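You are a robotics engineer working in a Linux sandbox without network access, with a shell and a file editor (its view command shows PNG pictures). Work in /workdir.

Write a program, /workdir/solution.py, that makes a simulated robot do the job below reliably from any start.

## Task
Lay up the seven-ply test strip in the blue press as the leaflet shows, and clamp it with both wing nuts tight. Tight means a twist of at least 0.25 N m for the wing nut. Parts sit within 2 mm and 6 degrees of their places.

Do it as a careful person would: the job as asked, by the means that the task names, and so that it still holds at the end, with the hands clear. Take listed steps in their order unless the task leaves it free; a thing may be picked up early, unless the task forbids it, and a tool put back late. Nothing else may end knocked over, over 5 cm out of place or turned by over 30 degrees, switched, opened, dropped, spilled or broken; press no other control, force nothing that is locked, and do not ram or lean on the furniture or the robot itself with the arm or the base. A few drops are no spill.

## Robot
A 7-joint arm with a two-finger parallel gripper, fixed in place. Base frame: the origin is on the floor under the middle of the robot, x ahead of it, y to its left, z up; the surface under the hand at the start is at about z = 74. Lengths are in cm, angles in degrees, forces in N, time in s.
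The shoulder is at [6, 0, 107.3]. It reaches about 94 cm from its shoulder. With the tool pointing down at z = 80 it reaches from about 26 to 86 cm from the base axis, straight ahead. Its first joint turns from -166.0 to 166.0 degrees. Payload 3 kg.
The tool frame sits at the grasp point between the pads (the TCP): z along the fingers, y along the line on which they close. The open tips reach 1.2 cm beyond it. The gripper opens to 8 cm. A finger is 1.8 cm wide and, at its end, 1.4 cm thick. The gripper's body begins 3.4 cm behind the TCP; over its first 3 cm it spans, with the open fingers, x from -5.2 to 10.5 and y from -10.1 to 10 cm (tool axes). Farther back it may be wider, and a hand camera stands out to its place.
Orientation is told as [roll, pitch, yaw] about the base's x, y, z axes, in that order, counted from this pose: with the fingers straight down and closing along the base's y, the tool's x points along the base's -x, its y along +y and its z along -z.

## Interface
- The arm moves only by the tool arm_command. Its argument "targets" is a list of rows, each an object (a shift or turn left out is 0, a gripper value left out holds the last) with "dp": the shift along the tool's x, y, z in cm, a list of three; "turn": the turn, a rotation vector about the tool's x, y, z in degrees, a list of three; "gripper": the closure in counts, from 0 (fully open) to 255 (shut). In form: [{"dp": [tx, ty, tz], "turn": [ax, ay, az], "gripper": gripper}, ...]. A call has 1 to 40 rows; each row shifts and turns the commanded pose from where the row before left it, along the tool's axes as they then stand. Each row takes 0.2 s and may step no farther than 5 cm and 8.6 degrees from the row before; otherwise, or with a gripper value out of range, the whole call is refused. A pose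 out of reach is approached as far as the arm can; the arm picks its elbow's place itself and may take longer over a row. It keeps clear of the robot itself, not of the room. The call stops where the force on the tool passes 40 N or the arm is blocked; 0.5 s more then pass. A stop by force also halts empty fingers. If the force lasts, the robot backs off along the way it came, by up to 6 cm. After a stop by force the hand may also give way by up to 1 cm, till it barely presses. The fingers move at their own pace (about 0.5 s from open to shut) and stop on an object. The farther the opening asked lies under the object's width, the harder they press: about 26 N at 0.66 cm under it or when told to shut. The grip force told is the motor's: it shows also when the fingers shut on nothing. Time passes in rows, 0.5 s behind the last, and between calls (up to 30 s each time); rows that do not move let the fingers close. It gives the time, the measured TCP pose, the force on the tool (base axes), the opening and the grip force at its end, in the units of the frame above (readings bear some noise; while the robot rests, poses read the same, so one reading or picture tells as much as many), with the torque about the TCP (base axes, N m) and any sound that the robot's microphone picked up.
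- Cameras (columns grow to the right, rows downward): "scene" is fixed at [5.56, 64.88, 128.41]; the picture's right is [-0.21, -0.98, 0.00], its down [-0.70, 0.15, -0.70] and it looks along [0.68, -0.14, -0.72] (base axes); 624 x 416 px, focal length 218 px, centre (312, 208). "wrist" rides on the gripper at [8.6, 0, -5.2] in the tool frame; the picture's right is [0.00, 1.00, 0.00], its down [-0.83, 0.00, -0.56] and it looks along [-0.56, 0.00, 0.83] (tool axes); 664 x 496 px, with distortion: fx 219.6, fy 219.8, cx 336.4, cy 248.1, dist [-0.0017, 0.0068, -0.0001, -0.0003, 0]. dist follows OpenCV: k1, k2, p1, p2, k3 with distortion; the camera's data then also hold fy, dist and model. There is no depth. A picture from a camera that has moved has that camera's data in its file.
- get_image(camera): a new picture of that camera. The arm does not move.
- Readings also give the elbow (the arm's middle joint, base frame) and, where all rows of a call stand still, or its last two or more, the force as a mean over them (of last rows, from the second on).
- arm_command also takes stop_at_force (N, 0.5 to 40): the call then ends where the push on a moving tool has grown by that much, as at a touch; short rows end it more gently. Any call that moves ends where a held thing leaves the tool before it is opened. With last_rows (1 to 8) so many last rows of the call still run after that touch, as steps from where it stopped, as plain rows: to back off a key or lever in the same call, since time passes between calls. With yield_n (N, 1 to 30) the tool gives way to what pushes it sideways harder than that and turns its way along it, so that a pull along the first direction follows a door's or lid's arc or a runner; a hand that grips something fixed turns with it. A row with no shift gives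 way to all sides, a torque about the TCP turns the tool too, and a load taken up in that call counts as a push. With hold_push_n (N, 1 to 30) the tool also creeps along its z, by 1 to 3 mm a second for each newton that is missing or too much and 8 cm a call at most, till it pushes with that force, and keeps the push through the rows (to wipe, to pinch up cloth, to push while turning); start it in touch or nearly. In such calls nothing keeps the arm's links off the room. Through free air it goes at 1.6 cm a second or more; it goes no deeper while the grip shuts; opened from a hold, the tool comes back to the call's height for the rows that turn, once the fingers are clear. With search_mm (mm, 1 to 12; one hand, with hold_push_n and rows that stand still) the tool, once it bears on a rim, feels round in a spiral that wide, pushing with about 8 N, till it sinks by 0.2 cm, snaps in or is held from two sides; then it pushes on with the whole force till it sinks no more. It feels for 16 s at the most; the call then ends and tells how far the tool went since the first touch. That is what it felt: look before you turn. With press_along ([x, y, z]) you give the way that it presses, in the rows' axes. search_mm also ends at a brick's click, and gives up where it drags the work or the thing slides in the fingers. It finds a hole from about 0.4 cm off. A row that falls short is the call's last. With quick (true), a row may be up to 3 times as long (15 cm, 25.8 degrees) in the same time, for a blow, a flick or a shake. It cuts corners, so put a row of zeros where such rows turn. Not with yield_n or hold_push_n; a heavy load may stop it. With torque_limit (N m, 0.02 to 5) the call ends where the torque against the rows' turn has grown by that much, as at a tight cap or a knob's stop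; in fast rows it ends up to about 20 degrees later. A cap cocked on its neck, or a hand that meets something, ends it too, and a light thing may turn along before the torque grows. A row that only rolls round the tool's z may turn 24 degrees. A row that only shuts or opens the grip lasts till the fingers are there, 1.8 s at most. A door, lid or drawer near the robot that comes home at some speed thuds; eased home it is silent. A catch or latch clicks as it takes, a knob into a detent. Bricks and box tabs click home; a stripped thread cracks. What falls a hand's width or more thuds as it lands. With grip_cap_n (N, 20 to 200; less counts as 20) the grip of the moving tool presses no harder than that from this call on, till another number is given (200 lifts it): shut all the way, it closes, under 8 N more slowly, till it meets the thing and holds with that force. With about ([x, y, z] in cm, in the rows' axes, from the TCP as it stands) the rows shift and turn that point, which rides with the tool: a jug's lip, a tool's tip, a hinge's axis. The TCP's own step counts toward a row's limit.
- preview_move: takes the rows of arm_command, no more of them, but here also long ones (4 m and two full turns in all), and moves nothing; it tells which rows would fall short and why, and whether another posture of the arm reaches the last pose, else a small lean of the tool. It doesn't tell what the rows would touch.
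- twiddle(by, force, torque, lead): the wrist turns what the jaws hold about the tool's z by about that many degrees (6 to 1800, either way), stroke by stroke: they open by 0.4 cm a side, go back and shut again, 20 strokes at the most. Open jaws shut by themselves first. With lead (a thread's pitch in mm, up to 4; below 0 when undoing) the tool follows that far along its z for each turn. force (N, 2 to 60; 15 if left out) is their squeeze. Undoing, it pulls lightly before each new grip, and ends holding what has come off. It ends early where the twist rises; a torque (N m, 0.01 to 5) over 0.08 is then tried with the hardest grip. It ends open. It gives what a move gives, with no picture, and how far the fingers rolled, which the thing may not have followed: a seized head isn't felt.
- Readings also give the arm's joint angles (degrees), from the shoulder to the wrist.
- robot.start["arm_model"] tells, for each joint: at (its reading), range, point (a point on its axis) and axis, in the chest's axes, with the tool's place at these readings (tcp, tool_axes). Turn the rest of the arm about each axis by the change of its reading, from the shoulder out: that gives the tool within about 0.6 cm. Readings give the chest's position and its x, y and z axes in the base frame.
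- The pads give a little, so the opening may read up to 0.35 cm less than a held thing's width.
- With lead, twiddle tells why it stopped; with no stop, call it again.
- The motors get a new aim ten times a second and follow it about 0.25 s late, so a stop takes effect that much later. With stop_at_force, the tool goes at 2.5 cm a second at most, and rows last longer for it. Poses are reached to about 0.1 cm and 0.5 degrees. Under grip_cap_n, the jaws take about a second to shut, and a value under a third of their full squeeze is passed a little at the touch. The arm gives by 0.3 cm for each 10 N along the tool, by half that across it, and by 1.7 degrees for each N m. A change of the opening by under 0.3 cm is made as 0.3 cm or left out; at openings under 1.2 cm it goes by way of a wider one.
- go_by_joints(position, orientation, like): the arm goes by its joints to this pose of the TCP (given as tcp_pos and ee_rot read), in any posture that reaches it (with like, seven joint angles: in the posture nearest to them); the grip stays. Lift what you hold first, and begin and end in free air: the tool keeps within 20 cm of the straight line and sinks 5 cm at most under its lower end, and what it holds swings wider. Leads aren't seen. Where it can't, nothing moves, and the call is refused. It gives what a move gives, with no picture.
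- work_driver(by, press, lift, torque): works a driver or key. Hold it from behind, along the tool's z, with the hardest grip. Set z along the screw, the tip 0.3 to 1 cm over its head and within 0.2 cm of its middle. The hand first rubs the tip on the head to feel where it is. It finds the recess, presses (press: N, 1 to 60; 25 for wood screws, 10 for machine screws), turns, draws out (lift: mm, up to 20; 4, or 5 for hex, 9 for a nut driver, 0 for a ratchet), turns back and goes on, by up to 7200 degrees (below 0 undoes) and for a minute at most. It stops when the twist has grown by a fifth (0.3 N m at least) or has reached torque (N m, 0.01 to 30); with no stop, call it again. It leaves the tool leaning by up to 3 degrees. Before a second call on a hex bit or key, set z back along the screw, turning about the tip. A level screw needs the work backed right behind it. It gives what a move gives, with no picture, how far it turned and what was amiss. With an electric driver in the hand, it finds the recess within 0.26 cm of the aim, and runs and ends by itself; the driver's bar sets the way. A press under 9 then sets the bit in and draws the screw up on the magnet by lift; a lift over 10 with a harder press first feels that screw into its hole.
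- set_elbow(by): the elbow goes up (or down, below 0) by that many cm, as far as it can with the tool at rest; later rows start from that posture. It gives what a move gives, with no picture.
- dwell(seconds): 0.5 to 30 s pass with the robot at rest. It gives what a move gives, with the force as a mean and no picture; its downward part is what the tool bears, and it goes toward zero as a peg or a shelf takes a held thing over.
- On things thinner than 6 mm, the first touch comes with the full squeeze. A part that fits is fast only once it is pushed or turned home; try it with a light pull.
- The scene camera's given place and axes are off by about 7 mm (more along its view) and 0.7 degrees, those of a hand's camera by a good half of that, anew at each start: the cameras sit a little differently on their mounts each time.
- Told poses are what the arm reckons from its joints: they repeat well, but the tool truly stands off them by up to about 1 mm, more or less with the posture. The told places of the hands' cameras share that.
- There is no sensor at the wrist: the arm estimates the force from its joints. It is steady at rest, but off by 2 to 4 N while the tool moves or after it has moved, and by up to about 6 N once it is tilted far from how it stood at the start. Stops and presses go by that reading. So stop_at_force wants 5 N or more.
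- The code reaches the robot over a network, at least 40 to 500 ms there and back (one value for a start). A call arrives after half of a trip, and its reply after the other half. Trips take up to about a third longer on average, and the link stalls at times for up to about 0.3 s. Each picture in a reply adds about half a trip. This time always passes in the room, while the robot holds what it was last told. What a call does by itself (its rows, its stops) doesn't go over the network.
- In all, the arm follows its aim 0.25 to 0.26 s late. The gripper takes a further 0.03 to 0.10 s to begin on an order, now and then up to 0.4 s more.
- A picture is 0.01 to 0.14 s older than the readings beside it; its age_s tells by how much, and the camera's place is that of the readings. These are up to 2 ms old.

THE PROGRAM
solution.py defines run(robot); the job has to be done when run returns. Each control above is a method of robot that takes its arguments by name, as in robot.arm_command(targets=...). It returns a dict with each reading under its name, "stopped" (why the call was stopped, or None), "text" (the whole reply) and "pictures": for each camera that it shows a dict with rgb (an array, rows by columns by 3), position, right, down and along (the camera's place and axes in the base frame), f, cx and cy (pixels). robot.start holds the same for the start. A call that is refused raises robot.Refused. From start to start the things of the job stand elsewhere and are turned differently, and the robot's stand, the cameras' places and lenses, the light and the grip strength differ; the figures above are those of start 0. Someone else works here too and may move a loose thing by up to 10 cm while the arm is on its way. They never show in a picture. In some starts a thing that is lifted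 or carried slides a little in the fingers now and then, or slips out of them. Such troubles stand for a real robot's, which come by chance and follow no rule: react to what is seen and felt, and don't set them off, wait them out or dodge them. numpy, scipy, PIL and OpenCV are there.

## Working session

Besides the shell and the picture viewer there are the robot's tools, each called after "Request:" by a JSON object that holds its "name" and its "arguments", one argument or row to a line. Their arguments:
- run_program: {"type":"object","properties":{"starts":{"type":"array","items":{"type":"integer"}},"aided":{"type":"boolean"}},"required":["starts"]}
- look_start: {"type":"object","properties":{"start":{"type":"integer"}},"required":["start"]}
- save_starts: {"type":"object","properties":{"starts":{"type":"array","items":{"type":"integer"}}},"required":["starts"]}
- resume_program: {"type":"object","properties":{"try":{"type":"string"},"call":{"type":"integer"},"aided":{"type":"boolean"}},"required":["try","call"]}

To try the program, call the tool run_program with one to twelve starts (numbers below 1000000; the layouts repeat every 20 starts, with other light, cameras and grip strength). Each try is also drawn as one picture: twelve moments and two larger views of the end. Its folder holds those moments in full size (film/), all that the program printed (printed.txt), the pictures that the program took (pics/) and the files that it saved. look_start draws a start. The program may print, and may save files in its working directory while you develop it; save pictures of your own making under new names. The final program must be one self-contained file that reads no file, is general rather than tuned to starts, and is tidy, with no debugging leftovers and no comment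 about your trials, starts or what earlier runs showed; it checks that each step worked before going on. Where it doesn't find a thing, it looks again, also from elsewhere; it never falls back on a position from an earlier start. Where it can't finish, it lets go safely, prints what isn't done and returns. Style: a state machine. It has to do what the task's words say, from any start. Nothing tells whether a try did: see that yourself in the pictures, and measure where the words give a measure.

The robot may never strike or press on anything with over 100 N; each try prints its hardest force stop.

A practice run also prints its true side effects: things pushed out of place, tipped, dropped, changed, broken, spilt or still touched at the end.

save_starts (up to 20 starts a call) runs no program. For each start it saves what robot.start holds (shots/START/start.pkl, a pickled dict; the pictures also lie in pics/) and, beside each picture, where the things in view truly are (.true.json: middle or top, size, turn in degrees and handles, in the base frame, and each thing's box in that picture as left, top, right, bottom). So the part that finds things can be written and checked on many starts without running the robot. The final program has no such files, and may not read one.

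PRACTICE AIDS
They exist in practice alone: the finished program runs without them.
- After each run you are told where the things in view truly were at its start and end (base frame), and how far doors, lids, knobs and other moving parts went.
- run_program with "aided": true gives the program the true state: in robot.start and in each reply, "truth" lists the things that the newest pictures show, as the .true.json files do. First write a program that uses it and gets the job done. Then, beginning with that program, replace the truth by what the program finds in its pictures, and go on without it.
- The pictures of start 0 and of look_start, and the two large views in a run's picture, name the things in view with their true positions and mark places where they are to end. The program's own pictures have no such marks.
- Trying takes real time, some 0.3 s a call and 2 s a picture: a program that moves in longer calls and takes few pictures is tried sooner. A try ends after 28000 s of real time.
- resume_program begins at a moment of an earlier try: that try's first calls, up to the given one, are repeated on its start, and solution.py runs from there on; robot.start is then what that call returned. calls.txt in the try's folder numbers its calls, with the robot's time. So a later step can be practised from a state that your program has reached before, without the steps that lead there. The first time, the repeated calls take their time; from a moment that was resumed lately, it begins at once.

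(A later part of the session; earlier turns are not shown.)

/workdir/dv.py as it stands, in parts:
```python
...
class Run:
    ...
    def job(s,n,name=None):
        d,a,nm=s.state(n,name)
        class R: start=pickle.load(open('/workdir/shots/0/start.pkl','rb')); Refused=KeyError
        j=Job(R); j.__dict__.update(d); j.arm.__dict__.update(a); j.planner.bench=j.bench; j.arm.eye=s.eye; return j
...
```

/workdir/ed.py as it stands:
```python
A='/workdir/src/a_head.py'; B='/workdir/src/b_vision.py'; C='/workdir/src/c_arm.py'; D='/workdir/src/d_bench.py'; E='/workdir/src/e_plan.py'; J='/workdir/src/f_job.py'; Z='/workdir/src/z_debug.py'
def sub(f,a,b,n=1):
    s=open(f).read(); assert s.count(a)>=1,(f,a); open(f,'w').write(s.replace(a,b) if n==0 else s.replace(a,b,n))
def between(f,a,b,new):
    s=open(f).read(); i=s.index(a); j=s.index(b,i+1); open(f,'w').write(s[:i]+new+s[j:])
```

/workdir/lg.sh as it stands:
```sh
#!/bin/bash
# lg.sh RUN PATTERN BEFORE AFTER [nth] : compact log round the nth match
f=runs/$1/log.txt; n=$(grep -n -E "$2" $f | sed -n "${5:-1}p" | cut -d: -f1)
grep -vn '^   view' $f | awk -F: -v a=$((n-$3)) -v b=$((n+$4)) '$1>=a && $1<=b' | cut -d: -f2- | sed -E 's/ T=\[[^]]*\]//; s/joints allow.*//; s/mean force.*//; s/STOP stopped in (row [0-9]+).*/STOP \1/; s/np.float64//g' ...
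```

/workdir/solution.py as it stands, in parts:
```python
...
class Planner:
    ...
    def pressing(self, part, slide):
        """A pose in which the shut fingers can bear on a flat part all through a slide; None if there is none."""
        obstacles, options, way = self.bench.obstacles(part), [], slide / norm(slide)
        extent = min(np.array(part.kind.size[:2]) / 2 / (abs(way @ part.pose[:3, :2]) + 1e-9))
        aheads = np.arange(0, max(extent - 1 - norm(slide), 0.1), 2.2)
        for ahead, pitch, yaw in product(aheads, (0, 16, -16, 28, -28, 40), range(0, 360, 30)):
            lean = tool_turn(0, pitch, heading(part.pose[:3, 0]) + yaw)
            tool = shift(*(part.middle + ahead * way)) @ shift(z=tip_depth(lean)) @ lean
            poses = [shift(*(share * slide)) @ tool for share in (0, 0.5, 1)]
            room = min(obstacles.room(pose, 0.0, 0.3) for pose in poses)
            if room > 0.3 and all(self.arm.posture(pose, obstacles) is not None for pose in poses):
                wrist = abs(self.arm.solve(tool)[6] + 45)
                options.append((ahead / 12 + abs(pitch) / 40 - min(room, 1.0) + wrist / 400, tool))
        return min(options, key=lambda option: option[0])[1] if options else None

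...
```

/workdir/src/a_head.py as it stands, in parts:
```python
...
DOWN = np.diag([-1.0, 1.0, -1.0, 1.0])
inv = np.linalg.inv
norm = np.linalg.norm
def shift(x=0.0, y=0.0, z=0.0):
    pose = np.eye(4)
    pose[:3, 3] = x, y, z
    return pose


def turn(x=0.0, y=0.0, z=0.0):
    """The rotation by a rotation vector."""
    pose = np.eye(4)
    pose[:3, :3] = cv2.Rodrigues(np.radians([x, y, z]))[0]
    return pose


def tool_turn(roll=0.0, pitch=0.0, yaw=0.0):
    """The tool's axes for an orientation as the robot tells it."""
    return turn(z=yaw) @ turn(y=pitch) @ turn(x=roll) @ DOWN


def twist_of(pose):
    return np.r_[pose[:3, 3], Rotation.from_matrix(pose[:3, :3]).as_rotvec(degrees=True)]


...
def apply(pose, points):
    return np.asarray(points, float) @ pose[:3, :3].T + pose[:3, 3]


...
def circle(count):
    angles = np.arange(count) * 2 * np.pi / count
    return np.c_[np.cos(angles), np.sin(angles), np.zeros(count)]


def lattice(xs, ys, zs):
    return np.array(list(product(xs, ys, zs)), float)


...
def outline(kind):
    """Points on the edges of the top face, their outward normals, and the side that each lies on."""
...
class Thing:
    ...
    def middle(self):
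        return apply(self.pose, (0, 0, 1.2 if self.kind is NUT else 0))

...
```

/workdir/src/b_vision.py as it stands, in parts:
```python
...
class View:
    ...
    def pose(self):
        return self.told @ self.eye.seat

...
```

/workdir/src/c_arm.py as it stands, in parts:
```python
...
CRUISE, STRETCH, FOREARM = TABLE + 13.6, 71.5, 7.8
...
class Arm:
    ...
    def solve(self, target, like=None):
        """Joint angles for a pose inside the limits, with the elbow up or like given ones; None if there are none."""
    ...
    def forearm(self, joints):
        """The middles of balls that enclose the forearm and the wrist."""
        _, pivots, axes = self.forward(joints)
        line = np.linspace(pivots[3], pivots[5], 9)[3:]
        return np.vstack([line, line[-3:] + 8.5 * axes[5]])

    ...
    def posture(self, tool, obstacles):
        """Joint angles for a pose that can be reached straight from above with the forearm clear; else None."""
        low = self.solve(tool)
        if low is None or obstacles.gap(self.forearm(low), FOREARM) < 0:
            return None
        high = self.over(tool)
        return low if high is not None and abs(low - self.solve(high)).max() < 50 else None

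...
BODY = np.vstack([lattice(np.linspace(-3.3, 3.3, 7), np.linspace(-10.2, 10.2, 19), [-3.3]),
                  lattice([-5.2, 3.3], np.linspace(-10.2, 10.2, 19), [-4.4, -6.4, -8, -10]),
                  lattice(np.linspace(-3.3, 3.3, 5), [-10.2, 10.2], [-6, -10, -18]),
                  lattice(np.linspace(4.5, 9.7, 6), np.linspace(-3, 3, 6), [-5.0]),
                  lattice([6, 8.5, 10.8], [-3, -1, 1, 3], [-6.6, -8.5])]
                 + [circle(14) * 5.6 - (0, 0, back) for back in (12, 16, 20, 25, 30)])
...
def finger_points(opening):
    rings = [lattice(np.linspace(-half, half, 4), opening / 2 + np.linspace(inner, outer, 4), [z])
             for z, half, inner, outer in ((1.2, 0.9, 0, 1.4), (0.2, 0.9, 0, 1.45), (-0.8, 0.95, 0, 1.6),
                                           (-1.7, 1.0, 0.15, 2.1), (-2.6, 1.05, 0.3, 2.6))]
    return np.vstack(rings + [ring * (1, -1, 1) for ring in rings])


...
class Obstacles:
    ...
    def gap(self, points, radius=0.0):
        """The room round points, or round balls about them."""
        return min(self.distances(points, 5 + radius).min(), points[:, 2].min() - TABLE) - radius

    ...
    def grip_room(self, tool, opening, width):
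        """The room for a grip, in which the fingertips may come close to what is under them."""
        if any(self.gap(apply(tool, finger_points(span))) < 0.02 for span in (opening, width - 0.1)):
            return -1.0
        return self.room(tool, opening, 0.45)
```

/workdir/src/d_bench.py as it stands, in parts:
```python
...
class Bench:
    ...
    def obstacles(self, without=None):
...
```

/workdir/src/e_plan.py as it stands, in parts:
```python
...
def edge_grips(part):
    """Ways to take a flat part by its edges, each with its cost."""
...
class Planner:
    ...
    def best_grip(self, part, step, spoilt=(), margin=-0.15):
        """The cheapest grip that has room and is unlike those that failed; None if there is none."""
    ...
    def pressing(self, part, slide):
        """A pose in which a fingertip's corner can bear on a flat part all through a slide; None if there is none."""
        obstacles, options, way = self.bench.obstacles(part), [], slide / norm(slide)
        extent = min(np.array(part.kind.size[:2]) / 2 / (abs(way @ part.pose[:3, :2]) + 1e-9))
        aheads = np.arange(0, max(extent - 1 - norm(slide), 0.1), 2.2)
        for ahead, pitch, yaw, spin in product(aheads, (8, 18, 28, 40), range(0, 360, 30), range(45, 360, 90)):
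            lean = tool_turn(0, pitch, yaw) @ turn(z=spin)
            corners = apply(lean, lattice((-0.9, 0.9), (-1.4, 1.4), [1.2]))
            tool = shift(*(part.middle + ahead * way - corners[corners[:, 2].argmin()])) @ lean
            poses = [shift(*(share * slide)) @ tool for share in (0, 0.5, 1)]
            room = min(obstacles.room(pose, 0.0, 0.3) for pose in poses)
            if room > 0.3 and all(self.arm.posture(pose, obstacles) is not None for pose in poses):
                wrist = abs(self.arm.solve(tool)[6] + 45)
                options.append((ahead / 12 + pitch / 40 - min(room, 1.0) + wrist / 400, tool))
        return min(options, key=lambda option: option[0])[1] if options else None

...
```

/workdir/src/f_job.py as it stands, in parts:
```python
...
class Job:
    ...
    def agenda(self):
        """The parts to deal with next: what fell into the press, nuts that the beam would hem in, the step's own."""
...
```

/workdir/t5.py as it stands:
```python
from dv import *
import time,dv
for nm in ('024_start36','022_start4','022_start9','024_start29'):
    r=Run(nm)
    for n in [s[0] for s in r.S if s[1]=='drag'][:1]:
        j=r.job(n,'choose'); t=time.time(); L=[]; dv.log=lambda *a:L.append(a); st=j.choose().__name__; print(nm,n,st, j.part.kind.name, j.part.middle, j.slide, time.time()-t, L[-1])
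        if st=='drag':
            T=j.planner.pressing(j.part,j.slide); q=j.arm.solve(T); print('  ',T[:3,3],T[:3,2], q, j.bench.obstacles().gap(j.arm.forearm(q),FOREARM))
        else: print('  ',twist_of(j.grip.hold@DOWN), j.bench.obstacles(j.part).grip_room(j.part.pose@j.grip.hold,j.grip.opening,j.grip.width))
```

```bash
cd /workdir && cat dv.py && cat build.py && cat src/z_debug.py && python t5.py 2>&1 | tail -20 | cut -c1-250; nproc
```

```text
import glob,json,pickle,sys,time,numpy as np,cv2
np.set_printoptions(precision=2,suppress=True,linewidth=170)
for _f in sorted(glob.glob('/workdir/src/[a-y]_*.py')): exec(compile(open(_f).read(),_f,'exec'))
log=print; STOP=STOP2=False
def shot(path):
    c=json.load(open(path+'.json')); c['rgb']=cv2.imread(path+'.png')[:,:,::-1].copy(); return c
def oldview(eye,path,op=8.0):
    c=shot(path); T=shift(*c['position']); T[:3,:3]=np.array([c['right'],c['down'],c['along']]).T
    M=shift(8.63,0,-5.13); a=np.radians(34.2); M[:3,:3]=np.array([[0,1,0],[-np.cos(a),0,-np.sin(a)],[-np.sin(a),0,np.cos(a)]]).T
    return View(eye,c,T@inv(M),op)
def grid(ims,cols,name='v/m.png'):
    h=max(i.shape[0] for i in ims);w=max(i.shape[1] for i in ims)
    ims=[np.pad(i,((0,h-i.shape[0]+2),(0,w-i.shape[1]+2),(0,0))) for i in ims]
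    while len(ims)%cols: ims.append(ims[0]*0)
    cv2.imwrite(name,np.vstack([np.hstack(ims[k:k+cols]) for k in range(0,len(ims),cols)]))
def draw(v,things,sc=1,crop=None,mask=True):
    im=v.rgb[:,:,::-1]*((0.6+0.4*v.clear[...,None]) if mask else 1); im=cv2.resize(np.clip(im,0,255).astype(np.uint8),None,fx=sc,fy=sc,interpolation=cv2.INTER_CUBIC)
    for t in things:
        if t.kind is NUT:
            for s in solids(NUT):
                cv2.polylines(im,[cv2.convexHull(np.round(((v.project(apply(t.pose,s))+.5)*sc-.5)*16).astype(np.int32))],True,(0,255,0),1,cv2.LINE_AA,4)
            continue
        P=outline(t.kind)[0] if t.kind is not LEAFLET else np.c_[np.linspace(-21,21,40),np.zeros((40,2))]
        for p in (v.project(apply(t.pose,P))+.5)*sc-.5:
            if abs(p).max()<5000: cv2.circle(im,(int(round(p[0])),int(round(p[1]))),0 if sc<2 else 1,(0,255,0),-1)
    if crop is not None: im=im[int(crop[1]*sc):int(crop[3]*sc),int(crop[0]*sc):int(crop[2]*sc)]
    return im
import re,io
class Run:
    def __init__(s,name):
        s.dir=glob.glob('/workdir/runs/'+name)[0]; L=open(s.dir+'/log.txt').read().split('\n')
        V=[l.split(None,2)[1:] for l in L if l.startswith('   view')]; F=sorted(glob.glob(s.dir+'/pics/*wrist.png'))
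        F=F[len(F)-len(V):]
        s.meta={int(v[0]):(f[:-4],np.vstack([np.reshape(json.loads(v[1].rsplit(' ',1)[0]),(3,4)),[0,0,0,1]]),float(v[1].rsplit(' ',1)[1])) for v,f in zip(V,F)}
        s.S=pickle.load(open(s.dir+'/states.pkl','rb')); s.eye=s.state(10**9)[1]['eye']
    def state(s,n,name=None):
        class U(pickle.Unpickler):
            def persistent_load(self,k): return globals()[k]
        return U(io.BytesIO([x for x in s.S if x[0]<=n and name in (None,x[1])][-1][3])).load()
    def job(s,n,name=None):
        d,a,nm=s.state(n,name)
        class R: start=pickle.load(open('/workdir/shots/0/start.pkl','rb')); Refused=KeyError
        j=Job(R); j.__dict__.update(d); j.arm.__dict__.update(a); j.planner.bench=j.bench; j.arm.eye=s.eye; return j
    def view(s,n):
        f,T,op=s.meta[n]; T[:3,:3]=Rotation.from_matrix(T[:3,:3]).as_matrix(); return View(s.eye,shot(f),T,op)
    def show(s,ns,things=(),cols=3,sc=1,crop=None):
        ims=[]
        for n in ns:
            im=draw(s.view(n),things,sc,crop,False).copy(); cv2.putText(im,str(n),(4,18),0,.6,(0,255,0),2); ims.append(im)
        grid(ims,cols)
def pan(v,F,w,h,res=.04,gain=1.5,tick=1):
    gx,gy=np.meshgrid(np.arange(-w/2,w/2,res),np.arange(-h/2,h/2,res)); im=v.sample(v.rgb,v.project(apply(F,np.dstack([gx,gy,gx*0]))),cv2.INTER_CUBIC)
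    im=np.clip(im*gain,0,255).astype(np.uint8)[:,:,::-1].copy()
    for x in range(-int(w/2),int(w/2)+1):
        for y in range(-int(h/2),int(h/2)+1):
            if x%tick==0 and y%tick==0: cv2.circle(im,(int(round((x+w/2)/res)),int(round((y+h/2)/res))),2 if x==0 or y==0 else 1,(0,255,0) if x%5==0 and y%5==0 else (0,0,255),-1)
    return im
"""build.py dev [RUNDIR CALL [extra.py]] | final"""
import sys,glob,pickle,base64,zlib,re
core=''.join(open(f).read() for f in sorted(glob.glob('/workdir/src/[a-y]_*.py')))
if sys.argv[1]=='final':
    out=''.join(l for l in core.splitlines(True) if not l.rstrip().endswith('#D'))
else:
    out=core+open('/workdir/src/z_debug.py').read()
    if len(sys.argv)>3:
        r=glob.glob('/workdir/runs/'+sys.argv[2]+'*')[0]; n=int(sys.argv[3])
        S=pickle.load(open(glob.glob(r+'/**/states.pkl',recursive=True)[0],'rb')); s=[x for x in S if x[0]==n][-1 if len(sys.argv)>4 else 0]; print(r,s[:3])
        st=pickle.load(open('/workdir/shots/0/start.pkl','rb'))
        out+='_RESUME=(%d,%r,%r)\n'%(n,base64.b64encode(zlib.compress(s[3])),{k:st[k] for k in ('arm_model','chest position')})
        if len(sys.argv)>4: out+=open(sys.argv[4]).read()+'\n_EXTRA=extra\n'
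open('/workdir/solution.py','w').write(out); compile(out,'s','exec')


# ---- development harness
import pickle as _pk, base64 as _b64, zlib as _zl, traceback as _tb, time as _tm
np.set_printoptions(precision=2, suppress=True, linewidth=200)
_LOG = []
def _w(*a):
    with open('log.txt', 'a') as f: print(*a, file=f)
class _Spy:
    def __init__(s, r): s.r, s.n, s.start, s.Refused, s.t = r, 0, r.start, r.Refused, 0
    def __getattr__(s, k):
        f = getattr(s.r, k)
        def g(**kw):
            try: o = f(**kw)
            except s.Refused as e:
                _w('   #%d %s REFUSED %s' % (s.n + 1, k, e)); raise
            s.n += 1
            if k == 'get_image': _w('   #%d pic' % s.n)
            elif 'tcp_pos' in o:
                s.t = o['time_s']
                _w('   #%d %s t=%.0f p=%s r=%s F=%s T=%s w=%.2f g=%.0f %s %s' % (s.n, k[:3], o['time_s'], o['tcp_pos'], o['ee_rot'], o['wrist_force'], o['wrist_torque'], o['gripper_width'], o['grasp_force'], ('STOP ' + str(o['stopped'])) if o['stopped'] else '',
                   ' | '.join(l for l in o['text'].split('\n') if l.split(':')[0] not in ('time_s', 'tcp_pos', 'ee_rot', 'wrist_force', 'wrist_torque', 'gripper_width', 'grasp_force', 'joint angles', 'elbow', 'chest position', 'chest axes'))))
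            return o
        return g
def _save(self, state):
    d = {k: v for k, v in self.__dict__.items() if k not in ('robot', 'arm', 'views', 'planner')}
    a = {k: v for k, v in self.arm.__dict__.items() if k not in ('robot', 'reply')}
    import io
    class P(_pk.Pickler):
        def persistent_id(s, o):
            for k, v in (globals().items() if isinstance(o, (Kind, type)) else ()):
                if o is v and k[0] != '_': return k
    b = io.BytesIO(); P(b).dump((d, a, state.__name__))
    _LOG.append((self.robot.n, state.__name__, len(self.bench.laid), b.getvalue()))
    _pk.dump(_LOG, open('states.pkl', 'wb'))
def _restore(job, blob):
    import io
    class U(_pk.Unpickler):
        def persistent_load(s, k): return globals()[k]
    d, a, name = U(io.BytesIO(blob)).load()
    job.__dict__.update(d); job.arm.__dict__.update(a); job.planner.bench = job.bench; return name
def _mark(self, state):
    _w('== %s [%d laid] after call %d t=%.0f cpu=%.0f' % (state.__name__, len(self.bench.laid), self.robot.n, self.robot.t, _tm.process_time()))
    _save(self, state)
Job.mark = _mark
def log(*a):
    _w(' ', *a)
    if a[0] == 'TROUBLE': _TR.append(str(a[1])[:60])
_TR = []
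STOP = False
_look = Arm.look
def _look2(self):
    v = _look(self); _w('   view', self.robot.n, np.round(self.tool[:3].ravel(), 4).tolist(), self.opening); return v
Arm.look = _look2
_RESUME = None
_EXTRA = None
def run(robot):
    spy = _Spy(robot)
    try:
        if _RESUME:
            spy.n = _RESUME[0]; spy.start = dict(robot.start)
            for k, v in _RESUME[2].items(): spy.start.setdefault(k, v)
        job = Job(spy)
        if _RESUME:
            name = _restore(job, _zl.decompress(_b64.b64decode(_RESUME[1])))
            if _EXTRA: _EXTRA(job)
            else: job.run(getattr(job, name))
        else: job.run()
        print('laid', len(job.bench.laid), 't', spy.t, _TR)
    except Exception as e:
        _w(_tb.format_exc()); print('EXC', repr(e), 'laid', len(job.bench.laid), 't', spy.t)
Traceback (most recent call last):
  File "/workdir/t5.py", line 6, in <module>
    j=r.job(n,'choose'); t=time.time(); L=[]; dv.log=lambda *a:L.append(a); st=j.choose().__name__; print(nm,n,st, j.part.kind.name, j.part.middle, j.slide, time.time()-t, L[-1])
                                                                               ~~~~~~~~^^
  File "/workdir/src/f_job.py", line 272, in choose
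    raise Trouble('no %s can be taken' % self.step.kind.name)
dv.Trouble: no core veneer can be taken
2
```

```bash
cd /workdir && cat > t6.py <<'E'
from dv import *
import dv,time
dv.log=lambda *a:None
r=Run('024_start36')
n=[s[0] for s in r.S if s[1]=='drag'][0]
j=r.job(n,'choose')
print(n,j.step)
for t in j.bench.waiting: print(t.kind.name,twist_of(t.pose), norm(t.middle[:2]-j.arm.shoulder[:2]).round(1))
print('press',twist_of(j.bench.press.pose),'leaflet',twist_of(j.bench.leaflet.pose))
part=j.agenda()[0]; pose=part.pose
obs=j.bench.obstacles(part)
sole = apply(shift(z=0.15 - part.kind.size[2]) @ pose, outline(part.kind)[0] * (1, 1, 0))
for d in (1.2,2.5,4.5,7,10):
  for way in circle(4):
    slide=pose[:3,:3]@way*d
    g=min(obs.gap(sole+s*slide) for s in (.3,.6,1))
    if abs(way[1])*d>1.3 or g<0.03: continue
    part.pose=shift(*slide)@pose; t=time.time(); grip=j.planner.best_grip(part,j.step,margin=0.25); part.pose=pose
    print(d,slide,round(g,2),grip and twist_of(grip.hold@DOWN), grip and j.planner.pressing(part,slide) is not None, round(time.time()-t,1))
E
python t6.py 2>&1 | cut -c1-200; grep -n "drag\|grip core\|TROUBLE" runs/024_start36/log.txt | head -20 | cut -c1-200
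```

```text
431 Step(name='core veneer of ply 5', kind=Kind(name='core veneer', count=2, size=(21.0, 5.2, 0.3), top=2.1, tint=(0.15, 0.24, 0.48), spread=(0.7, 0.11, 0.16)), x=0.0, base=1.2999999999999998)
face veneer [ 69.58 -49.24  76.11  -0.03  -0.06  78.68] 80.4
core veneer [ 77.53 -51.09  76.12  -0.08  -0.03  78.87] 87.9
crossband [65.19 22.55 76.2  -0.01 -0.02 91.07] 63.3
crossband [64.83 31.73 76.19 -0.01 -0.02 89.94] 66.8
crossband [65.57 13.36 76.17 -0.02 -0.02 93.93] 61.0
pressure plate [ 49.39 -14.27  74.88  -0.06  -0.02 100.89] 45.7
clamp beam [ 58.27 -10.68  77.01   0.06  -0.11  90.69] 53.4
washer [76.17 27.47 76.1  -0.    0.   -0.  ] 75.4
washer [75.8  21.68 76.07  0.   -0.   -0.  ] 73.1
wing nut [  77.44   -8.94   75.05   19.1  -116.91 -116.33] 71.5
wing nut [ 85.5   10.63  75.59  48.18 -93.81 -88.58] 79.3
nut board [75.4  17.09 75.02 -0.02  0.01 86.13] 71.5
press [ 68.68 -15.95  75.89   0.     0.    89.88] leaflet [ 97.21 -16.46  87.09 -46.8  -46.38  80.16]
1.2 [ 0.23  1.18 -0.  ] 0.26 None None 2.7
1.2 [-1.18  0.23 -0.  ] 0.26 None None 1.0
1.2 [-0.23 -1.18  0.  ] 0.26 None None 2.5
1.2 [ 1.18 -0.23  0.  ] 0.26 None None 1.6
2.5 [ 0.48  2.45 -0.  ] 0.26 None None 2.9
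2.5 [-0.48 -2.45  0.  ] 0.26 None None 2.5
4.5 [ 0.87  4.42 -0.  ] 0.27 [   9.2    -0.      0.23  -12.43  -18.68 -177.75] False 4.2
4.5 [-0.87 -4.42  0.  ] 0.26 None None 2.5
7 [ 1.35  6.87 -0.  ] 0.27 [  7.6   -0.     0.12   0.    18.82 179.01] False 4.5
7 [-1.35 -6.87  0.  ] 0.26 None None 2.6
10 [ 1.93  9.81 -0.  ] 0.27 [   7.6    -0.      0.27  -24.9    -9.29 -177.18] False 4.9
10 [-1.93 -9.81  0.  ] 0.26 None None 2.6
156:  TROUBLE the crossband 1 of ply 2 does not go in
213:  TROUBLE the crossband 2 of ply 2 does not go in
226:  TROUBLE the crossband 2 of ply 2 does not go in
239:  TROUBLE the crossband 2 of ply 2 does not go in
278:  TROUBLE the crossband 2 of ply 2 does not go in
293:  TROUBLE the crossband 2 of ply 2 does not go in
306:  TROUBLE the crossband 2 of ply 2 does not go in
407:  grip core veneer 0.13 (array([ 61.26, -49.36,  76.39,  -0.03,   0.01,  79.62]), 6.6)
431:  TROUBLE the core veneer of ply 3 does not go in
444:  TROUBLE the core veneer of ply 3 does not go in
457:  TROUBLE the core veneer of ply 3 does not go in
472:  grip core veneer 0.18 (array([  61.8 ,  -46.41,   76.39,   -0.01,   -0.03, -100.38]), 6.6)
496:  TROUBLE the core veneer of ply 3 does not go in
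510:  TROUBLE the core veneer of ply 3 does not go in
524:  TROUBLE the core veneer of ply 3 does not go in
539:  grip core veneer 0.63 (array([ 61.53, -47.88,  76.39,  -0.03,   0.01,  79.62]), 6.6)
565:  TROUBLE the core veneer of ply 3 does not go in
615:  TROUBLE the crossband 1 of ply 4 does not go in
628:  TROUBLE the crossband 1 of ply 4 does not go in
642:  TROUBLE the crossband 1 of ply 4 does not go in
```

```bash
cd /workdir && cat >> t6.py <<'E'
from collections import Counter
self=j.planner
for d in (2.5,4.5,):
  slide=pose[:3,0]*d; way=slide/d
  for ahead in (0,2.2,4.4,5,6.5):
    for pitch in (8,18,28,40,48,55):
      C=Counter()
      for yaw,spin in product(range(0,360,30),range(45,360,90)):
        lean = tool_turn(0, pitch, yaw) @ turn(z=spin)
        corners = apply(lean, lattice((-0.9, 0.9), (-1.4, 1.4), [1.2]))
        tool = shift(*(part.middle + ahead * way - corners[corners[:, 2].argmin()])) @ lean
        poses = [shift(*(share * slide)) @ tool for share in (0, 0.5, 1)]
        room = min(obs.room(p, 0.0, 0.3) for p in poses)
        q=self.arm.solve(tool)
        C['noik' if q is None else 'room%.1f'%room if room<=.3 else 'ok' if all(self.arm.posture(p, obs) is not None for p in poses) else 'post']+=1
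      if C['noik']<48: print(d,ahead,pitch,dict(C))
E
python t6.py 2>&1 | tail -n +26 | cut -c1-200; ./lg.sh 024_start36 '== drag' 2 22 | cut -c1-190
```

```text
10 [-1.93 -9.81  0.  ] 0.26 None None 2.6
2.5 0 40 {'noik': 45, 'room-1.4': 2, 'room-1.8': 1}
2.5 0 48 {'noik': 41, 'room-2.8': 1, 'room-1.9': 2, 'room-2.2': 2, 'room-2.3': 1, 'room-2.5': 1}
2.5 0 55 {'noik': 42, 'room-3.4': 2, 'room-2.5': 1, 'room-2.7': 1, 'room-2.9': 2}
2.5 2.2 40 {'noik': 39, 'room-1.7': 3, 'room-0.3': 1, 'room-0.2': 1, 'room-1.4': 2, 'room-1.9': 2}
2.5 2.2 48 {'noik': 38, 'room-2.8': 1, 'room-1.1': 1, 'room-1.3': 1, 'room-2.2': 2, 'room-1.9': 1, 'room-2.5': 1, 'room-2.4': 3}
2.5 2.2 55 {'noik': 41, 'room-3.4': 2, 'room-2.1': 1, 'room-2.6': 1, 'room-2.9': 3}
2.5 4.4 28 {'noik': 45, 'room-0.0': 2, 'ok': 1}
2.5 4.4 40 {'noik': 37, 'room-1.7': 2, 'room-0.3': 1, 'room0.1': 1, 'room-1.4': 4, 'room-0.9': 1, 'room-1.9': 2}
2.5 4.4 48 {'noik': 38, 'room-2.6': 1, 'room-1.1': 1, 'room-1.3': 1, 'room-2.2': 3, 'room-1.2': 1, 'room-2.4': 3}
2.5 4.4 55 {'noik': 38, 'room-2.9': 4, 'room-2.1': 2, 'room-2.6': 2, 'room-3.4': 2}
2.5 5 28 {'noik': 45, 'room-0.0': 2, 'ok': 1}
2.5 5 40 {'noik': 38, 'room-1.7': 2, 'room-0.3': 1, 'room0.2': 1, 'room-1.4': 4, 'room-0.8': 1, 'room-1.9': 1}
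2.5 5 48 {'noik': 40, 'room-2.4': 4, 'room-1.1': 1, 'room-1.3': 1, 'room-2.2': 2}
2.5 5 55 {'noik': 39, 'room-2.9': 4, 'room-2.1': 2, 'room-2.6': 1, 'room-3.4': 2}
2.5 6.5 28 {'noik': 39, 'room-0.0': 6, 'post': 2, 'room0.2': 1}
2.5 6.5 40 {'noik': 38, 'room-1.4': 6, 'room-0.3': 1, 'room0.2': 1, 'room-0.8': 1, 'room-1.9': 1}
2.5 6.5 48 {'noik': 42, 'room-1.8': 1, 'room-1.1': 1, 'room-1.3': 1, 'room-2.4': 3}
2.5 6.5 55 {'noik': 39, 'room-2.6': 2, 'room-2.1': 2, 'room-3.4': 2, 'room-2.9': 2, 'room-2.8': 1}
4.5 0 40 {'noik': 45, 'room-1.4': 2, 'room-1.8': 1}
4.5 0 48 {'noik': 41, 'room-2.8': 1, 'room-1.9': 2, 'room-2.2': 2, 'room-2.3': 1, 'room-2.5': 1}
4.5 0 55 {'noik': 42, 'room-3.4': 2, 'room-2.5': 1, 'room-2.7': 1, 'room-2.9': 2}
4.5 2.2 40 {'noik': 39, 'room-1.7': 3, 'room-0.3': 1, 'room-0.2': 1, 'room-1.4': 2, 'room-1.9': 2}
4.5 2.2 48 {'noik': 38, 'room-2.8': 1, 'room-1.1': 1, 'room-1.3': 1, 'room-2.2': 2, 'room-1.9': 1, 'room-2.5': 1, 'room-2.4': 3}
4.5 2.2 55 {'noik': 41, 'room-3.4': 2, 'room-2.1': 1, 'room-2.6': 1, 'room-2.9': 3}
4.5 4.4 28 {'noik': 45, 'room-0.0': 2, 'room0.2': 1}
4.5 4.4 40 {'noik': 37, 'room-1.7': 2, 'room-0.3': 1, 'room0.1': 1, 'room-1.4': 4, 'room-0.9': 1, 'room-1.9': 2}
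4.5 4.4 48 {'noik': 38, 'room-2.6': 1, 'room-1.1': 1, 'room-1.3': 1, 'room-2.2': 3, 'room-1.2': 1, 'room-2.4': 3}
4.5 4.4 55 {'noik': 38, 'room-2.9': 4, 'room-2.1': 2, 'room-2.6': 2, 'room-3.4': 2}
4.5 5 28 {'noik': 45, 'room-0.0': 2, 'room0.2': 1}
4.5 5 40 {'noik': 38, 'room-1.7': 2, 'room-0.3': 1, 'room0.1': 1, 'room-1.4': 4, 'room-0.8': 1, 'room-1.9': 1}
4.5 5 48 {'noik': 40, 'room-2.4': 4, 'room-1.1': 1, 'room-1.3': 1, 'room-2.2': 2}
4.5 5 55 {'noik': 39, 'room-2.9': 4, 'room-2.1': 2, 'room-2.6': 1, 'room-3.4': 2}
4.5 6.5 28 {'noik': 39, 'room-0.0': 6, 'post': 2, 'room0.2': 1}
4.5 6.5 40 {'noik': 38, 'room-1.7': 1, 'room-0.3': 1, 'room-1.4': 5, 'room0.1': 1, 'room-0.8': 1, 'room-1.9': 1}
4.5 6.5 48 {'noik': 42, 'room-1.9': 1, 'room-1.1': 1, 'room-1.3': 1, 'room-2.4': 3}
4.5 6.5 55 {'noik': 39, 'room-2.8': 2, 'room-2.1': 2, 'room-2.6': 1, 'room-3.4': 2, 'room-2.9': 2}
  grip core veneer inf None
  grip core veneer 24.96 (array([ 80.18, -37.65,  76.35,   1.68, -16.39, -99.7 ]), 6.6)
== drag [8 laid] after call 431 t=674 cpu=99
   #432 go_ t=707 p=[78.41, -46.73, 87.63] r=[0.2, -27.9, -11.2] F=[-0.9, -1.5, 0.0] w=0.00 g=26  
   #433 arm t=708 p=[78.42, -46.72, 87.64] r=[0.2, -27.9, -11.2] F=[-0.8, -1.5, 0.3] w=7.95 g=0  
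  locate [ 77.61 -51.16  76.08  -0.05  -0.06  78.56] 1.0 [(15, 1.0), (0, 0), (15, 1.0), (40, 1.0), (0, 0)]
   #435 arm t=710 p=[78.42, -46.72, 87.64] r=[0.2, -27.9, -11.2] F=[-0.9, -1.5, 0.3] w=0.00 g=24  
   #436 arm t=711 p=[78.4, -46.76, 78.7] r=[0.2, -28.0, -11.2] F=[1.9, -0.6, -0.7] w=0.00 g=24  
   #437 arm t=714 p=[78.42, -46.79, 77.68] r=[0.2, -27.9, -11.2] F=[0.6, -2.7, 1.2] w=0.00 g=24 STOP row 14
   #438 arm t=718 p=[79.27, -42.62, 77.67] r=[-0.1, -28.3, -11.2] F=[-1.4, -6.3, 7.3] w=0.00 g=24  
   #439 arm t=720 p=[79.26, -42.33, 86.98] r=[-0.1, -28.2, -11.2] F=[1.0, -3.0, -0.5] w=0.00 g=24  
== choose [8 laid] after call 439 t=720 cpu=100
  grip core veneer 24.7 (array([  80.29,  -37.97,   76.32,    1.61,  -16.33, -100.01]), 6.6)
== approach [8 laid] after call 439 t=720 cpu=105
   #440 go_ t=728 p=[80.33, -37.97, 87.64] r=[12.3, -8.2, -101.4] F=[0.2, -0.9, 1.0] w=0.00 g=24  
   #441 arm t=729 p=[80.32, -37.98, 87.64] r=[12.3, -8.2, -101.4] F=[0.2, -1.0, 1.0] w=6.60 g=0  
  locate [ 78.3  -47.74  76.15  -0.02   0.02  78.73] 0.6444444444444445 [(0, 0), (40, 0.9), (15, 0.13), (40, 0.9), (0, 0)]
  TROUBLE the core veneer is not where it was
== recover [8 laid] after call 442 t=729 cpu=105
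   #443 dwe t=730 p=[80.32, -37.98, 87.64] r=[12.3, -8.2, -101.4] F=[0.2, -0.8, 0.9] w=6.60 g=0  
== search [8 laid] after call 443 t=730 cpu=105
```

```bash
cd /workdir && cat > e1.py <<'E'
from ed import *
sub(E,'''        for ahead, pitch, yaw, spin in product(aheads, (8, 18, 28, 40), range(0, 360, 30), range(45, 360, 90)):
            lean = tool_turn(0, pitch, yaw) @ turn(z=spin)
''','''        for ahead, roll, pitch, yaw in product(aheads, (-8, 8), (-8, 8, -18, 18, -28, 28, -36, 36), range(0, 360, 30)):
            lean = tool_turn(roll, pitch, yaw)
''')
sub(E,"options.append((ahead / 12 + pitch / 40 - min","options.append((ahead / 12 + abs(pitch) / 40 - min")
E
python e1.py; python t5.py 2>&1 | cut -c1-250
```

```text
024_start36 431 drag core veneer [ 77.53 -51.09  76.12] [ 0.87  4.42 -0.  ] 20.909022569656372 ('grip', 'core veneer', np.float64(24.96), (array([ 80.18, -37.65,  76.35,   1.68, -16.39, -99.7 ]), 6.6))
   [ 78.53 -47.99  77.76] [ 0.46 -0.14 -0.87] [-34.11  79.39   0.    41.9   16.03  31.82 -43.76] 3.1703080141921207
022_start4 212 drag core veneer [87.9  19.84 76.08] [-2.17  3.94 -0.  ] 22.240514993667603 ('grip', 'core veneer', np.float64(22.53), (array([ 81.3 ,  31.85,  76.7 ,  -3.1 , -17.64, -59.9 ]), 6.6))
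   [88.89 19.   77.68] [ 0.33  0.03 -0.94] [ 13.22  76.05   0.    44.84  -4.02  39.7  -12.85] 5.000000000000001
Traceback (most recent call last):
  File "/workdir/t5.py", line 6, in <module>
    j=r.job(n,'choose'); t=time.time(); L=[]; dv.log=lambda *a:L.append(a); st=j.choose().__name__; print(nm,n,st, j.part.kind.name, j.part.middle, j.slide, time.time()-t, L[-1])
                                                                               ~~~~~~~~^^
  File "/workdir/src/f_job.py", line 272, in choose
    raise Trouble('no %s can be taken' % self.step.kind.name)
dv.Trouble: no pressure plate can be taken
```

```bash
cd /workdir && cat > t6.py <<'E'
from dv import *
import dv,time
from collections import Counter
dv.log=lambda *a:None
for nm in ('022_start9','024_start29'):
  r=Run(nm)
  ns=[s[0] for s in r.S if s[1]=='drag']
  print(nm,ns,[(s[0],s[1]) for s in r.S if s[2]==13][:30])
  if not ns: continue
  j=r.job(ns[0],'choose')
  P=inv(j.bench.press.pose)
  for t in j.bench.waiting: print(t.kind.name,twist_of(P@t.pose), norm(t.middle[:2]-j.arm.shoulder[:2]).round(1))
  print('press',twist_of(j.bench.press.pose),'leaflet',twist_of(P@j.bench.leaflet.pose))
  part=j.agenda()[0]; pose=part.pose
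  obs=j.bench.obstacles(part)
  L=[]
  for cost,g in edge_grips(part):
    tool=pose@g.hold; room=obs.grip_room(tool,g.opening,g.width)
    if room>-0.6:
        q=j.arm.solve(tool)
        L.append((room,cost,twist_of(g.hold@DOWN),g.opening,None if q is None else obs.gap(j.arm.forearm(q),FOREARM), j.arm.posture(tool,obs) is not None))
  L.sort(key=lambda x:-x[0])
  for l in L[:8]: print(l)
  print([l for l in L if l[-1]][:4])
E
python t6.py 2>&1 | cut -c1-600
```

```text
022_start9 [348] [(348, 'choose'), (348, 'drag'), (356, 'choose'), (356, 'approach'), (361, 'grasp'), (364, 'carry'), (365, 'recover'), (366, 'search'), (373, 'choose'), (373, 'approach'), (378, 'grasp'), (381, 'carry'), (383, 'lay'), (385, 'release'), (387, 'inspect'), (393, 'tick_off')]
pressure plate [ -6.48 -10.5   -0.92  -0.05  -0.01  -5.46] 65.3
clamp beam [  1.23  15.14   1.16  -0.1    0.08 -12.85] 39.1
washer [  42.27   -7.16    0.06   -0.      0.   -135.11] 73.6
washer [  48.09   -7.06    0.02   -0.      0.   -135.11] 76.9
wing nut [ 13.07 -10.35  -0.95  54.85 -87.26 -93.43] 64.8
wing nut [ 28.07 -17.25  -0.63  78.27  70.22  67.69] 76.7
nut board [37.55 -7.18 -1.17  0.01  0.01  0.77] 71.1
press [ 45.5   37.22  75.9    0.     0.   135.11] leaflet [  2.71 -23.82  11.07 -60.17  -0.82   1.4 ]
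[]
024_start29 [411] [(411, 'choose'), (411, 'drag'), (419, 'choose'), (419, 'approach'), (424, 'grasp'), (427, 'carry'), (428, 'recover'), (429, 'search'), (436, 'choose'), (436, 'approach'), (441, 'grasp'), (444, 'carry'), (448, 'recover'), (449, 'search'), (456, 'choose'), (456, 'recover'), (457, 'search'), (464, 'choose'), (464, 'recover'), (465, 'search'), (472, 'choose'), (472, 'recover'), (473, 'search'), (480, 'choose'), (480, 'recover'), (481, 'search'), (488, 'choose'), (488, 'recover'), (489, 'search'), (496, 'choose')]
pressure plate [ -6.47 -10.51  -0.88  -0.01  -0.04  -5.59] 65.2
clamp beam [  1.25  15.15   1.24  -0.06   0.02 -12.88] 39.0
washer [  42.22   -7.16    0.16   -0.      0.   -134.92] 73.5
washer [  48.01   -7.07    0.15   -0.     -0.   -134.92] 76.7
wing nut [ 13.18 -10.38  -0.93  52.79 -89.98 -90.97] 64.8
wing nut [ 28.35 -17.28  -0.79  75.55  65.45  66.07] 76.8
nut board [37.42 -7.41 -1.45 -0.02  0.02  0.68] 71.2
press [ 45.65  36.96  75.84   0.     0.   134.92] leaflet [  2.72 -23.84  11.18 -60.06  -0.86   1.48]
[]
```

```bash
cd /workdir && cat > t6.py <<'E'
from dv import *
import dv,time
from collections import Counter
dv.log=lambda *a:None
for nm in ('022_start9',):
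  r=Run(nm)
  ns=[s[0] for s in r.S if s[1]=='drag']
  j=r.job(ns[0],'choose')
  part=j.agenda()[0]; pose=part.pose
  obs=j.bench.obstacles(part)
  L=[]
  for cost,g in edge_grips(part):
    tool=pose@g.hold
    f=min(obs.gap(apply(tool, finger_points(span))) for span in (g.opening,g.width-.1))
    b=obs.gap(apply(tool,BODY))
    q=j.arm.solve(tool)
    fa=-9 if q is None else obs.gap(j.arm.forearm(q),FOREARM)
    L.append((round(min(f+.3,b-.3,fa+1),2),round(f,2),round(b,2),round(fa,2),cost,twist_of(g.hold@DOWN),g.opening))
  L.sort(key=lambda x:-x[0])
  for l in L[:14]: print(*l)
  sole = apply(shift(z=0.15 - part.kind.size[2]) @ pose, outline(part.kind)[0] * (1, 1, 0))
  print(sole[:,2].min(), part.pose[2,3])
E
python t6.py 2>&1 | cut -c1-200; ./lg.sh 022_start9 '== drag' 3 55 | grep -v view | cut -c1-170
```

```text
-0.71 -0.12 -0.41 5.0 9.3 [ -2.8    0.     0.8   -5.91 -23.98  -1.26] 6.6
-0.71 -0.09 -0.41 5.0 10.3 [ -2.8    0.     0.8   -5.91 -23.98  -1.26] 5.9
-0.71 -0.12 -0.41 5.0 9.8 [ -2.8    0.     0.8  -37.12   9.15 174.62] 6.6
-0.71 -0.09 -0.41 5.0 10.8 [ -2.8    0.     0.8  -37.12   9.15 174.62] 5.9
-0.72 -0.17 -0.42 5.0 6.9 [-2.8   0.    0.54 -6.    0.    0.  ] 6.6
-0.72 -0.13 -0.42 5.0 7.9 [-2.8   0.    0.54 -6.    0.    0.  ] 5.9
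-0.72 -0.17 -0.42 5.0 7.4 [ -2.8    0.     0.54   0.     9.42 179.75] 6.6
-0.72 -0.13 -0.42 5.0 8.4 [ -2.8    0.     0.54   0.     9.42 179.75] 5.9
-0.78 -0.16 -0.48 5.0 7.7 [-2.8   0.    0.65 -5.99 -7.99 -0.42] 6.6
-0.78 -0.13 -0.48 5.0 8.7 [-2.8   0.    0.65 -5.99 -7.99 -0.42] 5.9
-0.78 -0.16 -0.48 5.0 8.2 [ -2.8    0.     0.65 -12.51   9.38 178.9 ] 6.6
-0.78 -0.13 -0.48 5.0 9.2 [ -2.8    0.     0.65 -12.51   9.38 178.9 ] 5.9
-0.84 -0.17 -0.54 5.0 5.4 [-1.5   0.    0.54 -6.    0.    0.  ] 6.6
-0.84 -0.13 -0.54 5.0 6.4 [-1.5   0.    0.54 -6.    0.    0.  ] 5.9
74.12762860326622 74.98239564846413
  grip pressure plate inf None
  grip pressure plate inf None
  grip pressure plate 19.36 (array([ 67.6 ,  31.44,  75.63,  14.1 ,  29.88, -48.99]), 6.6)
== drag [13 laid] after call 348 t=651 cpu=128
   #349 go_ t=684 p=[57.53, 40.01, 87.63] r=[-0.1, 0.0, 39.5] F=[-1.9, 0.1, 0.7] w=0.00 g=18  
   #350 arm t=686 p=[57.52, 40.02, 87.65] r=[-0.1, 0.0, 39.6] F=[-1.9, 0.1, 0.7] w=7.98 g=0  
  locate [ 57.58  40.07  74.98  -0.01  -0.06 129.57] 1.0 [(15, 1.0), (0, 0), (15, 1.0), (40, 1.0), (0, 0)]
   #352 arm t=687 p=[57.52, 40.02, 87.65] r=[-0.1, 0.0, 39.6] F=[-1.9, 0.0, 0.8] w=0.00 g=18  
   #353 arm t=689 p=[57.52, 40.13, 77.24] r=[-0.2, 0.0, 39.6] F=[0.5, -0.8, 2.3] w=0.00 g=18  
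   #354 arm t=692 p=[57.5, 40.1, 76.32] r=[-0.1, 0.0, 39.6] F=[-0.1, -1.6, 2.5] w=0.00 g=18 STOP row 13
   #355 arm t=696 p=[61.64, 38.7, 76.32] r=[0.0, -0.1, 39.7] F=[-4.3, 1.1, 8.4] w=0.00 g=18  
   #356 arm t=698 p=[61.64, 38.49, 87.14] r=[-0.1, 0.0, 39.6] F=[0.1, -0.5, 0.7] w=0.00 g=18  
== choose [13 laid] after call 356 t=698 cpu=128
  grip pressure plate 19.56 (array([ 67.58,  31.58,  75.64,  14.07,  29.89, -49.08]), 6.6)
== approach [13 laid] after call 356 t=698 cpu=130
   #357 go_ t=702 p=[67.54, 31.54, 87.58] r=[-0.1, 31.9, -50.6] F=[-1.7, 0.8, 1.1] w=0.00 g=18  
   #358 arm t=703 p=[67.53, 31.55, 87.57] r=[-0.1, 31.9, -50.5] F=[-1.7, 0.8, 1.2] w=6.66 g=0  
  locate [ 61.67  38.73  75.05  -0.08   0.02 128.88] 1.0 [(15, 1.0), (40, 1.0), (15, 1.0), (40, 1.0), (0, 0)]
   #360 arm t=705 p=[67.44, 31.61, 79.24] r=[0.2, 32.1, -51.2] F=[-0.4, -1.7, -0.1] w=6.66 g=0  
  locate [ 61.7   38.73  75.04  -0.3   -0.82 128.92] 1.0 [(15, 1.0), (77, 1.0), (30, 1.0), (76, 1.0), (0, 0)]
== grasp [13 laid] after call 361 t=705 cpu=130
   #362 arm t=708 p=[67.45, 31.54, 75.66] r=[0.1, 32.0, -51.3] F=[0.1, -1.5, 0.6] w=6.66 g=0  
   #363 arm t=709 p=[67.43, 31.54, 75.66] r=[0.0, 32.0, -51.3] F=[0.4, -1.3, 0.6] w=5.19 g=23  
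   #364 arm t=711 p=[67.46, 31.49, 87.6] r=[0.0, 31.5, -51.4] F=[-1.6, -2.2, -3.1] w=5.14 g=23  
== carry [13 laid] after call 364 t=711 cpu=130
   #365 go_ t=713 p=[72.49, 10.67, 87.8] r=[0.6, 31.6, -52.1] F=[0.8, -8.6, 1.6] w=0.00 g=18 STOP the held thing left the tool; the commanded pose is now the measured one
  TROUBLE the move was stopped: the held thing left the tool; the commanded pose is now the measured one
== recover [13 laid] after call 365 t=713 cpu=130
   #366 dwe t=714 p=[72.23, 12.12, 87.76] r=[0.7, 31.9, -51.2] F=[-1.1, -0.6, 0.7] w=0.00 g=18  
== search [13 laid] after call 366 t=714 cpu=130
   #367 arm t=716 p=[72.23, 12.12, 87.76] r=[0.7, 31.9, -51.2] F=[-1.1, -0.7, 0.6] w=8.00 g=0  
   #368 go_ t=718 p=[72.17, 12.1, 92.02] r=[0.0, 0.2, -99.6] F=[0.5, -0.2, -0.5] w=8.00 g=0  
   #370 go_ t=721 p=[72.16, 12.05, 92.02] r=[0.2, 0.1, -19.4] F=[-0.4, 0.6, 2.5] w=8.00 g=0  
   #372 go_ t=725 p=[72.18, 12.09, 91.99] r=[0.1, 0.0, 60.6] F=[-1.1, -0.5, 0.8] w=8.00 g=0  
  spot pressure plate 0.86 0.98 [ 71.45  17.38  76.79   3.72  12.69 112.34]
  spot pressure plate 0.61 0.38 [ 71.36  14.65  79.5    6.17  18.06 111.19]
  spot pressure plate 0.55 0.98 [ 71.45  17.38  76.79   3.73  12.69 112.34]
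  spot pressure plate 0.55 0.99 [ 71.45  17.38  76.79   3.73  12.69 112.34]
  spot pressure plate 0.49 0.98 [ 71.45  17.38  76.79   3.73  12.69 112.34]
  spot pressure plate 0.48 0.98 [ 71.45  17.38  76.79   3.73  12.69 112.34]
  spot pressure plate 0.45 0.98 [ 71.45  17.38  76.79   3.73  12.69 112.34]
  spot pressure plate 0.45 0.98 [ 71.45  17.37  76.79   3.73  12.68 112.34]
== choose [13 laid] after call 373 t=725 cpu=135
  grip pressure plate 0.08 (array([ 72.09,  16.04,  77.21,   3.73,  12.69, 112.34]), 6.6)
== approach [13 laid] after call 373 t=725 cpu=135
   #374 go_ t=732 p=[72.02, 16.02, 87.6] r=[10.7, 3.1, 113.1] F=[0.1, 0.2, 0.1] w=8.00 g=0  
   #375 arm t=733 p=[72.03, 16.01, 87.61] r=[10.7, 3.1, 113.0] F=[0.2, 0.2, 0.1] w=6.59 g=0  
```

```bash
cd /workdir && cat > t6.py <<'E'
from dv import *
import dv,time
L=[]
dv.log=lambda *a:L.append(a)
for nm in ('022_start9',):
  r=Run(nm)
  ns=[s[0] for s in r.S if s[1]=='drag']
  j=r.job(ns[0],'choose')
  P=inv(j.bench.press.pose)
  for t in j.bench.homes: print(t.kind.name[:5],twist_of(P@t.pose)[[0,1,5]],end=';')
  print()
  part=j.agenda()[0]; pose=part.pose
  obs=j.bench.obstacles(part)
  sole = apply(shift(z=0.15 - part.kind.size[2]) @ pose, outline(part.kind)[0] * (1, 1, 0))
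  for d in (1.2,2.5,4.5,7,10,13,16,20):
   for way in circle(12):
    slide=pose[:3,:3]@way*d
    g=min(obs.gap(sole+s*slide) for s in (.3,.6,1))
    if g<0.03: continue
    part.pose=shift(*slide)@pose; t=time.time(); grip=j.planner.best_grip(part,j.step); room=grip and obs.grip_room(part.pose@grip.hold,grip.opening,grip.width); part.pose=pose
    print(d,P[:3,:3]@slide,round(g,2),L[-1][2],room,grip and twist_of(grip.hold@DOWN), grip and j.planner.pressing(part,slide) is not None, round(time.time()-t,1))
E
python t6.py 2>&1 | cut -c1-600; ls runs/022_start9 runs/022_start9/film | head -40
```

```text
cross [44.23 10.42  7.  ];cross [43.56 18.7   2.22];cross [35.06  9.65  5.2 ];press [ -6.48 -10.5   -5.46];cross [35.72  1.4   3.09];cross [34.41 17.94  4.74];cross [44.9   2.14  2.32];face  [-35.74   6.07  -6.87];cross [25.23 17.19  3.43];cross [26.56  0.66  6.24];cross [25.9   8.91  4.62];clamp [  1.23  15.14 -12.85];core  [-36.48  -2.03  -5.44];face  [-37.14 -10.16  -6.67];washe [  42.27   -7.16 -135.11];washe [  48.09   -7.06 -135.11];core  [-38.27 -18.36  -6.2 ];nut b [37.55 -7.18  0.77];
1.2 [ 1.19 -0.11  0.  ] 0.13 inf None None None 1.4
1.2 [ 1.09  0.5  -0.  ] 0.13 inf None None None 1.4
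1.2 [ 0.7   0.98 -0.  ] 0.13 inf None None None 1.0
1.2 [ 0.11  1.19 -0.  ] 0.13 inf None None None 0.9
1.2 [-0.5   1.09 -0.  ] 0.13 inf None None None 0.9
1.2 [-0.98  0.7  -0.  ] 0.13 inf None None None 1.3
1.2 [-1.19  0.11 -0.  ] 0.13 inf None None None 1.5
1.2 [-1.09 -0.5   0.  ] 0.13 inf None None None 1.4
1.2 [-0.7  -0.98  0.  ] 0.13 inf None None None 1.4
1.2 [-0.11 -1.19  0.  ] 0.13 inf None None None 1.4
1.2 [ 0.5  -1.09  0.  ] 0.13 inf None None None 1.4
1.2 [ 0.98 -0.7   0.  ] 0.13 inf None None None 1.5
2.5 [ 2.49 -0.24  0.  ] 0.13 inf None None None 1.5
2.5 [ 2.27  1.04 -0.  ] 0.13 inf None None None 0.9
2.5 [-2.04  1.45 -0.  ] 0.13 inf None None None 0.7
2.5 [-2.49  0.24 -0.  ] 0.13 inf None None None 1.5
2.5 [-2.27 -1.04  0.  ] 0.13 inf None None None 1.4
2.5 [-1.45 -2.04  0.  ] 0.13 inf None None None 0.8
2.5 [ 2.04 -1.45  0.  ] 0.13 inf None None None 1.2
4.5 [ 4.48 -0.43  0.  ] 0.13 inf None None None 1.5
4.5 [ 4.09  1.87 -0.  ] 0.08 inf None None None 0.8
4.5 [-4.48  0.43 -0.  ] 0.13 inf None None None 1.3
4.5 [-4.09 -1.87  0.  ] 0.13 inf None None None 0.9
7 [-6.97  0.67 -0.  ] 0.13 18.5 -0.08592682884757713 [ -2.8    0.     1.12 -61.56   0.   169.14] True 2.8
runs/022_start9:
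calls.txt
film
film.png
log.txt
pics
printed.txt
solution.py
states.pkl

runs/022_start9/film:
00_0s.png
01_49s.png
02_105s.png
03_150s.png
04_214s.png
05_299s.png
06_372s.png
07_518s.png
08_721s.png
09_942s.png
10_1045s.png
11_1203s.png
```

```bash
cd /workdir && python -c "
import cv2,numpy as np
ims=[cv2.imread('runs/022_start9/film/%s'%f) for f in ('06_372s.png','08_721s.png')]
print(ims[0].shape)
cv2.imwrite('v/m.png',np.hstack(ims))"; cat x1.py | head -40; ls runs | tail -8
```

```text
(400, 640, 3)
def extra(job):
    arm, part = job.arm, job.part
    arm.read(job.robot.dwell(seconds=0.5))
    def where():
        r = job.robot.get_image(camera='wrist')
        tr = r['truth']; tr = tr['things'] if isinstance(tr, dict) else tr
        t = [x for x in tr if 'core' in str(x.get('name', x))]
        t = [np.array(x['centre']) for x in t]
        return min(t, key=lambda m: norm(m[:2] - part.middle[:2]))
    way = job.slide / norm(job.slide)
    base = job.planner.pressing(part, job.slide)
    job.travel(arm.over(base)); arm.open_to(0)
    sign = 1
    for name, push, step, opening, spin in (('8', 8, .3, 0, 0), ('8back', 8, .3, 0, 0), ('4', 4, .3, 0, 0), ('16', 16, .3, 0, 0), ('slow', 8, .1, 0, 0), ('fast', 8, 1, 0, 0), ('open', 8, .3, 2, 0), ('openback', 8, .3, 2, 0), ('spin', 8, .3, 0, 30), ('spin-', 8, .3, 0, -30), ('spin90', 8, .3, 0, 90), ('spin90', 8, .3, 0, 90)):
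        arm.open_to(opening)
        m0 = where()
        sign = 1 if (m0[:2] - part.middle[:2]) @ way[:2] < 1.0 else -1
        tool = shift(*(3 * way * (sign < 0))) @ base @ turn(z=spin)
        tool = hover(tool, part.middle[2] + (-(lattice((-0.9, 0.9), (-1.4 - opening / 2, 1.4 + opening / 2), [1.2]) @ tool[2, :3]).min()))
        if arm.solve(tool) is None: print(name, 'no'); continue
        arm.move(shift(z=5) @ tool); arm.move(shift(z=1.0) @ tool)
        arm.glide(shift(z=-0.5) @ tool, step=0.1, stop_at_force=7)
        a = arm.tool
        arm.glide(shift(*(3 * sign * way)) @ arm.aim, step=step, hold_push_n=push, press_along=(-arm.aim[2, :3]).tolist())
        b, F = arm.tool, arm.reply['wrist_force']
        arm.move(shift(z=5) @ arm.aim); arm.open_to(8)
        print(name, sign, 'hand', round((b - a)[:3, 3] @ way, 2), 'part', (where() - m0).round(2), F, 'z', round(a[2, 3] - tool[2, 3], 2), round(b[2, 3] - tool[2, 3], 2))
024_start32
024_start33
024_start35
024_start36
024_start37
024_start38
025_start36
026_start36
```

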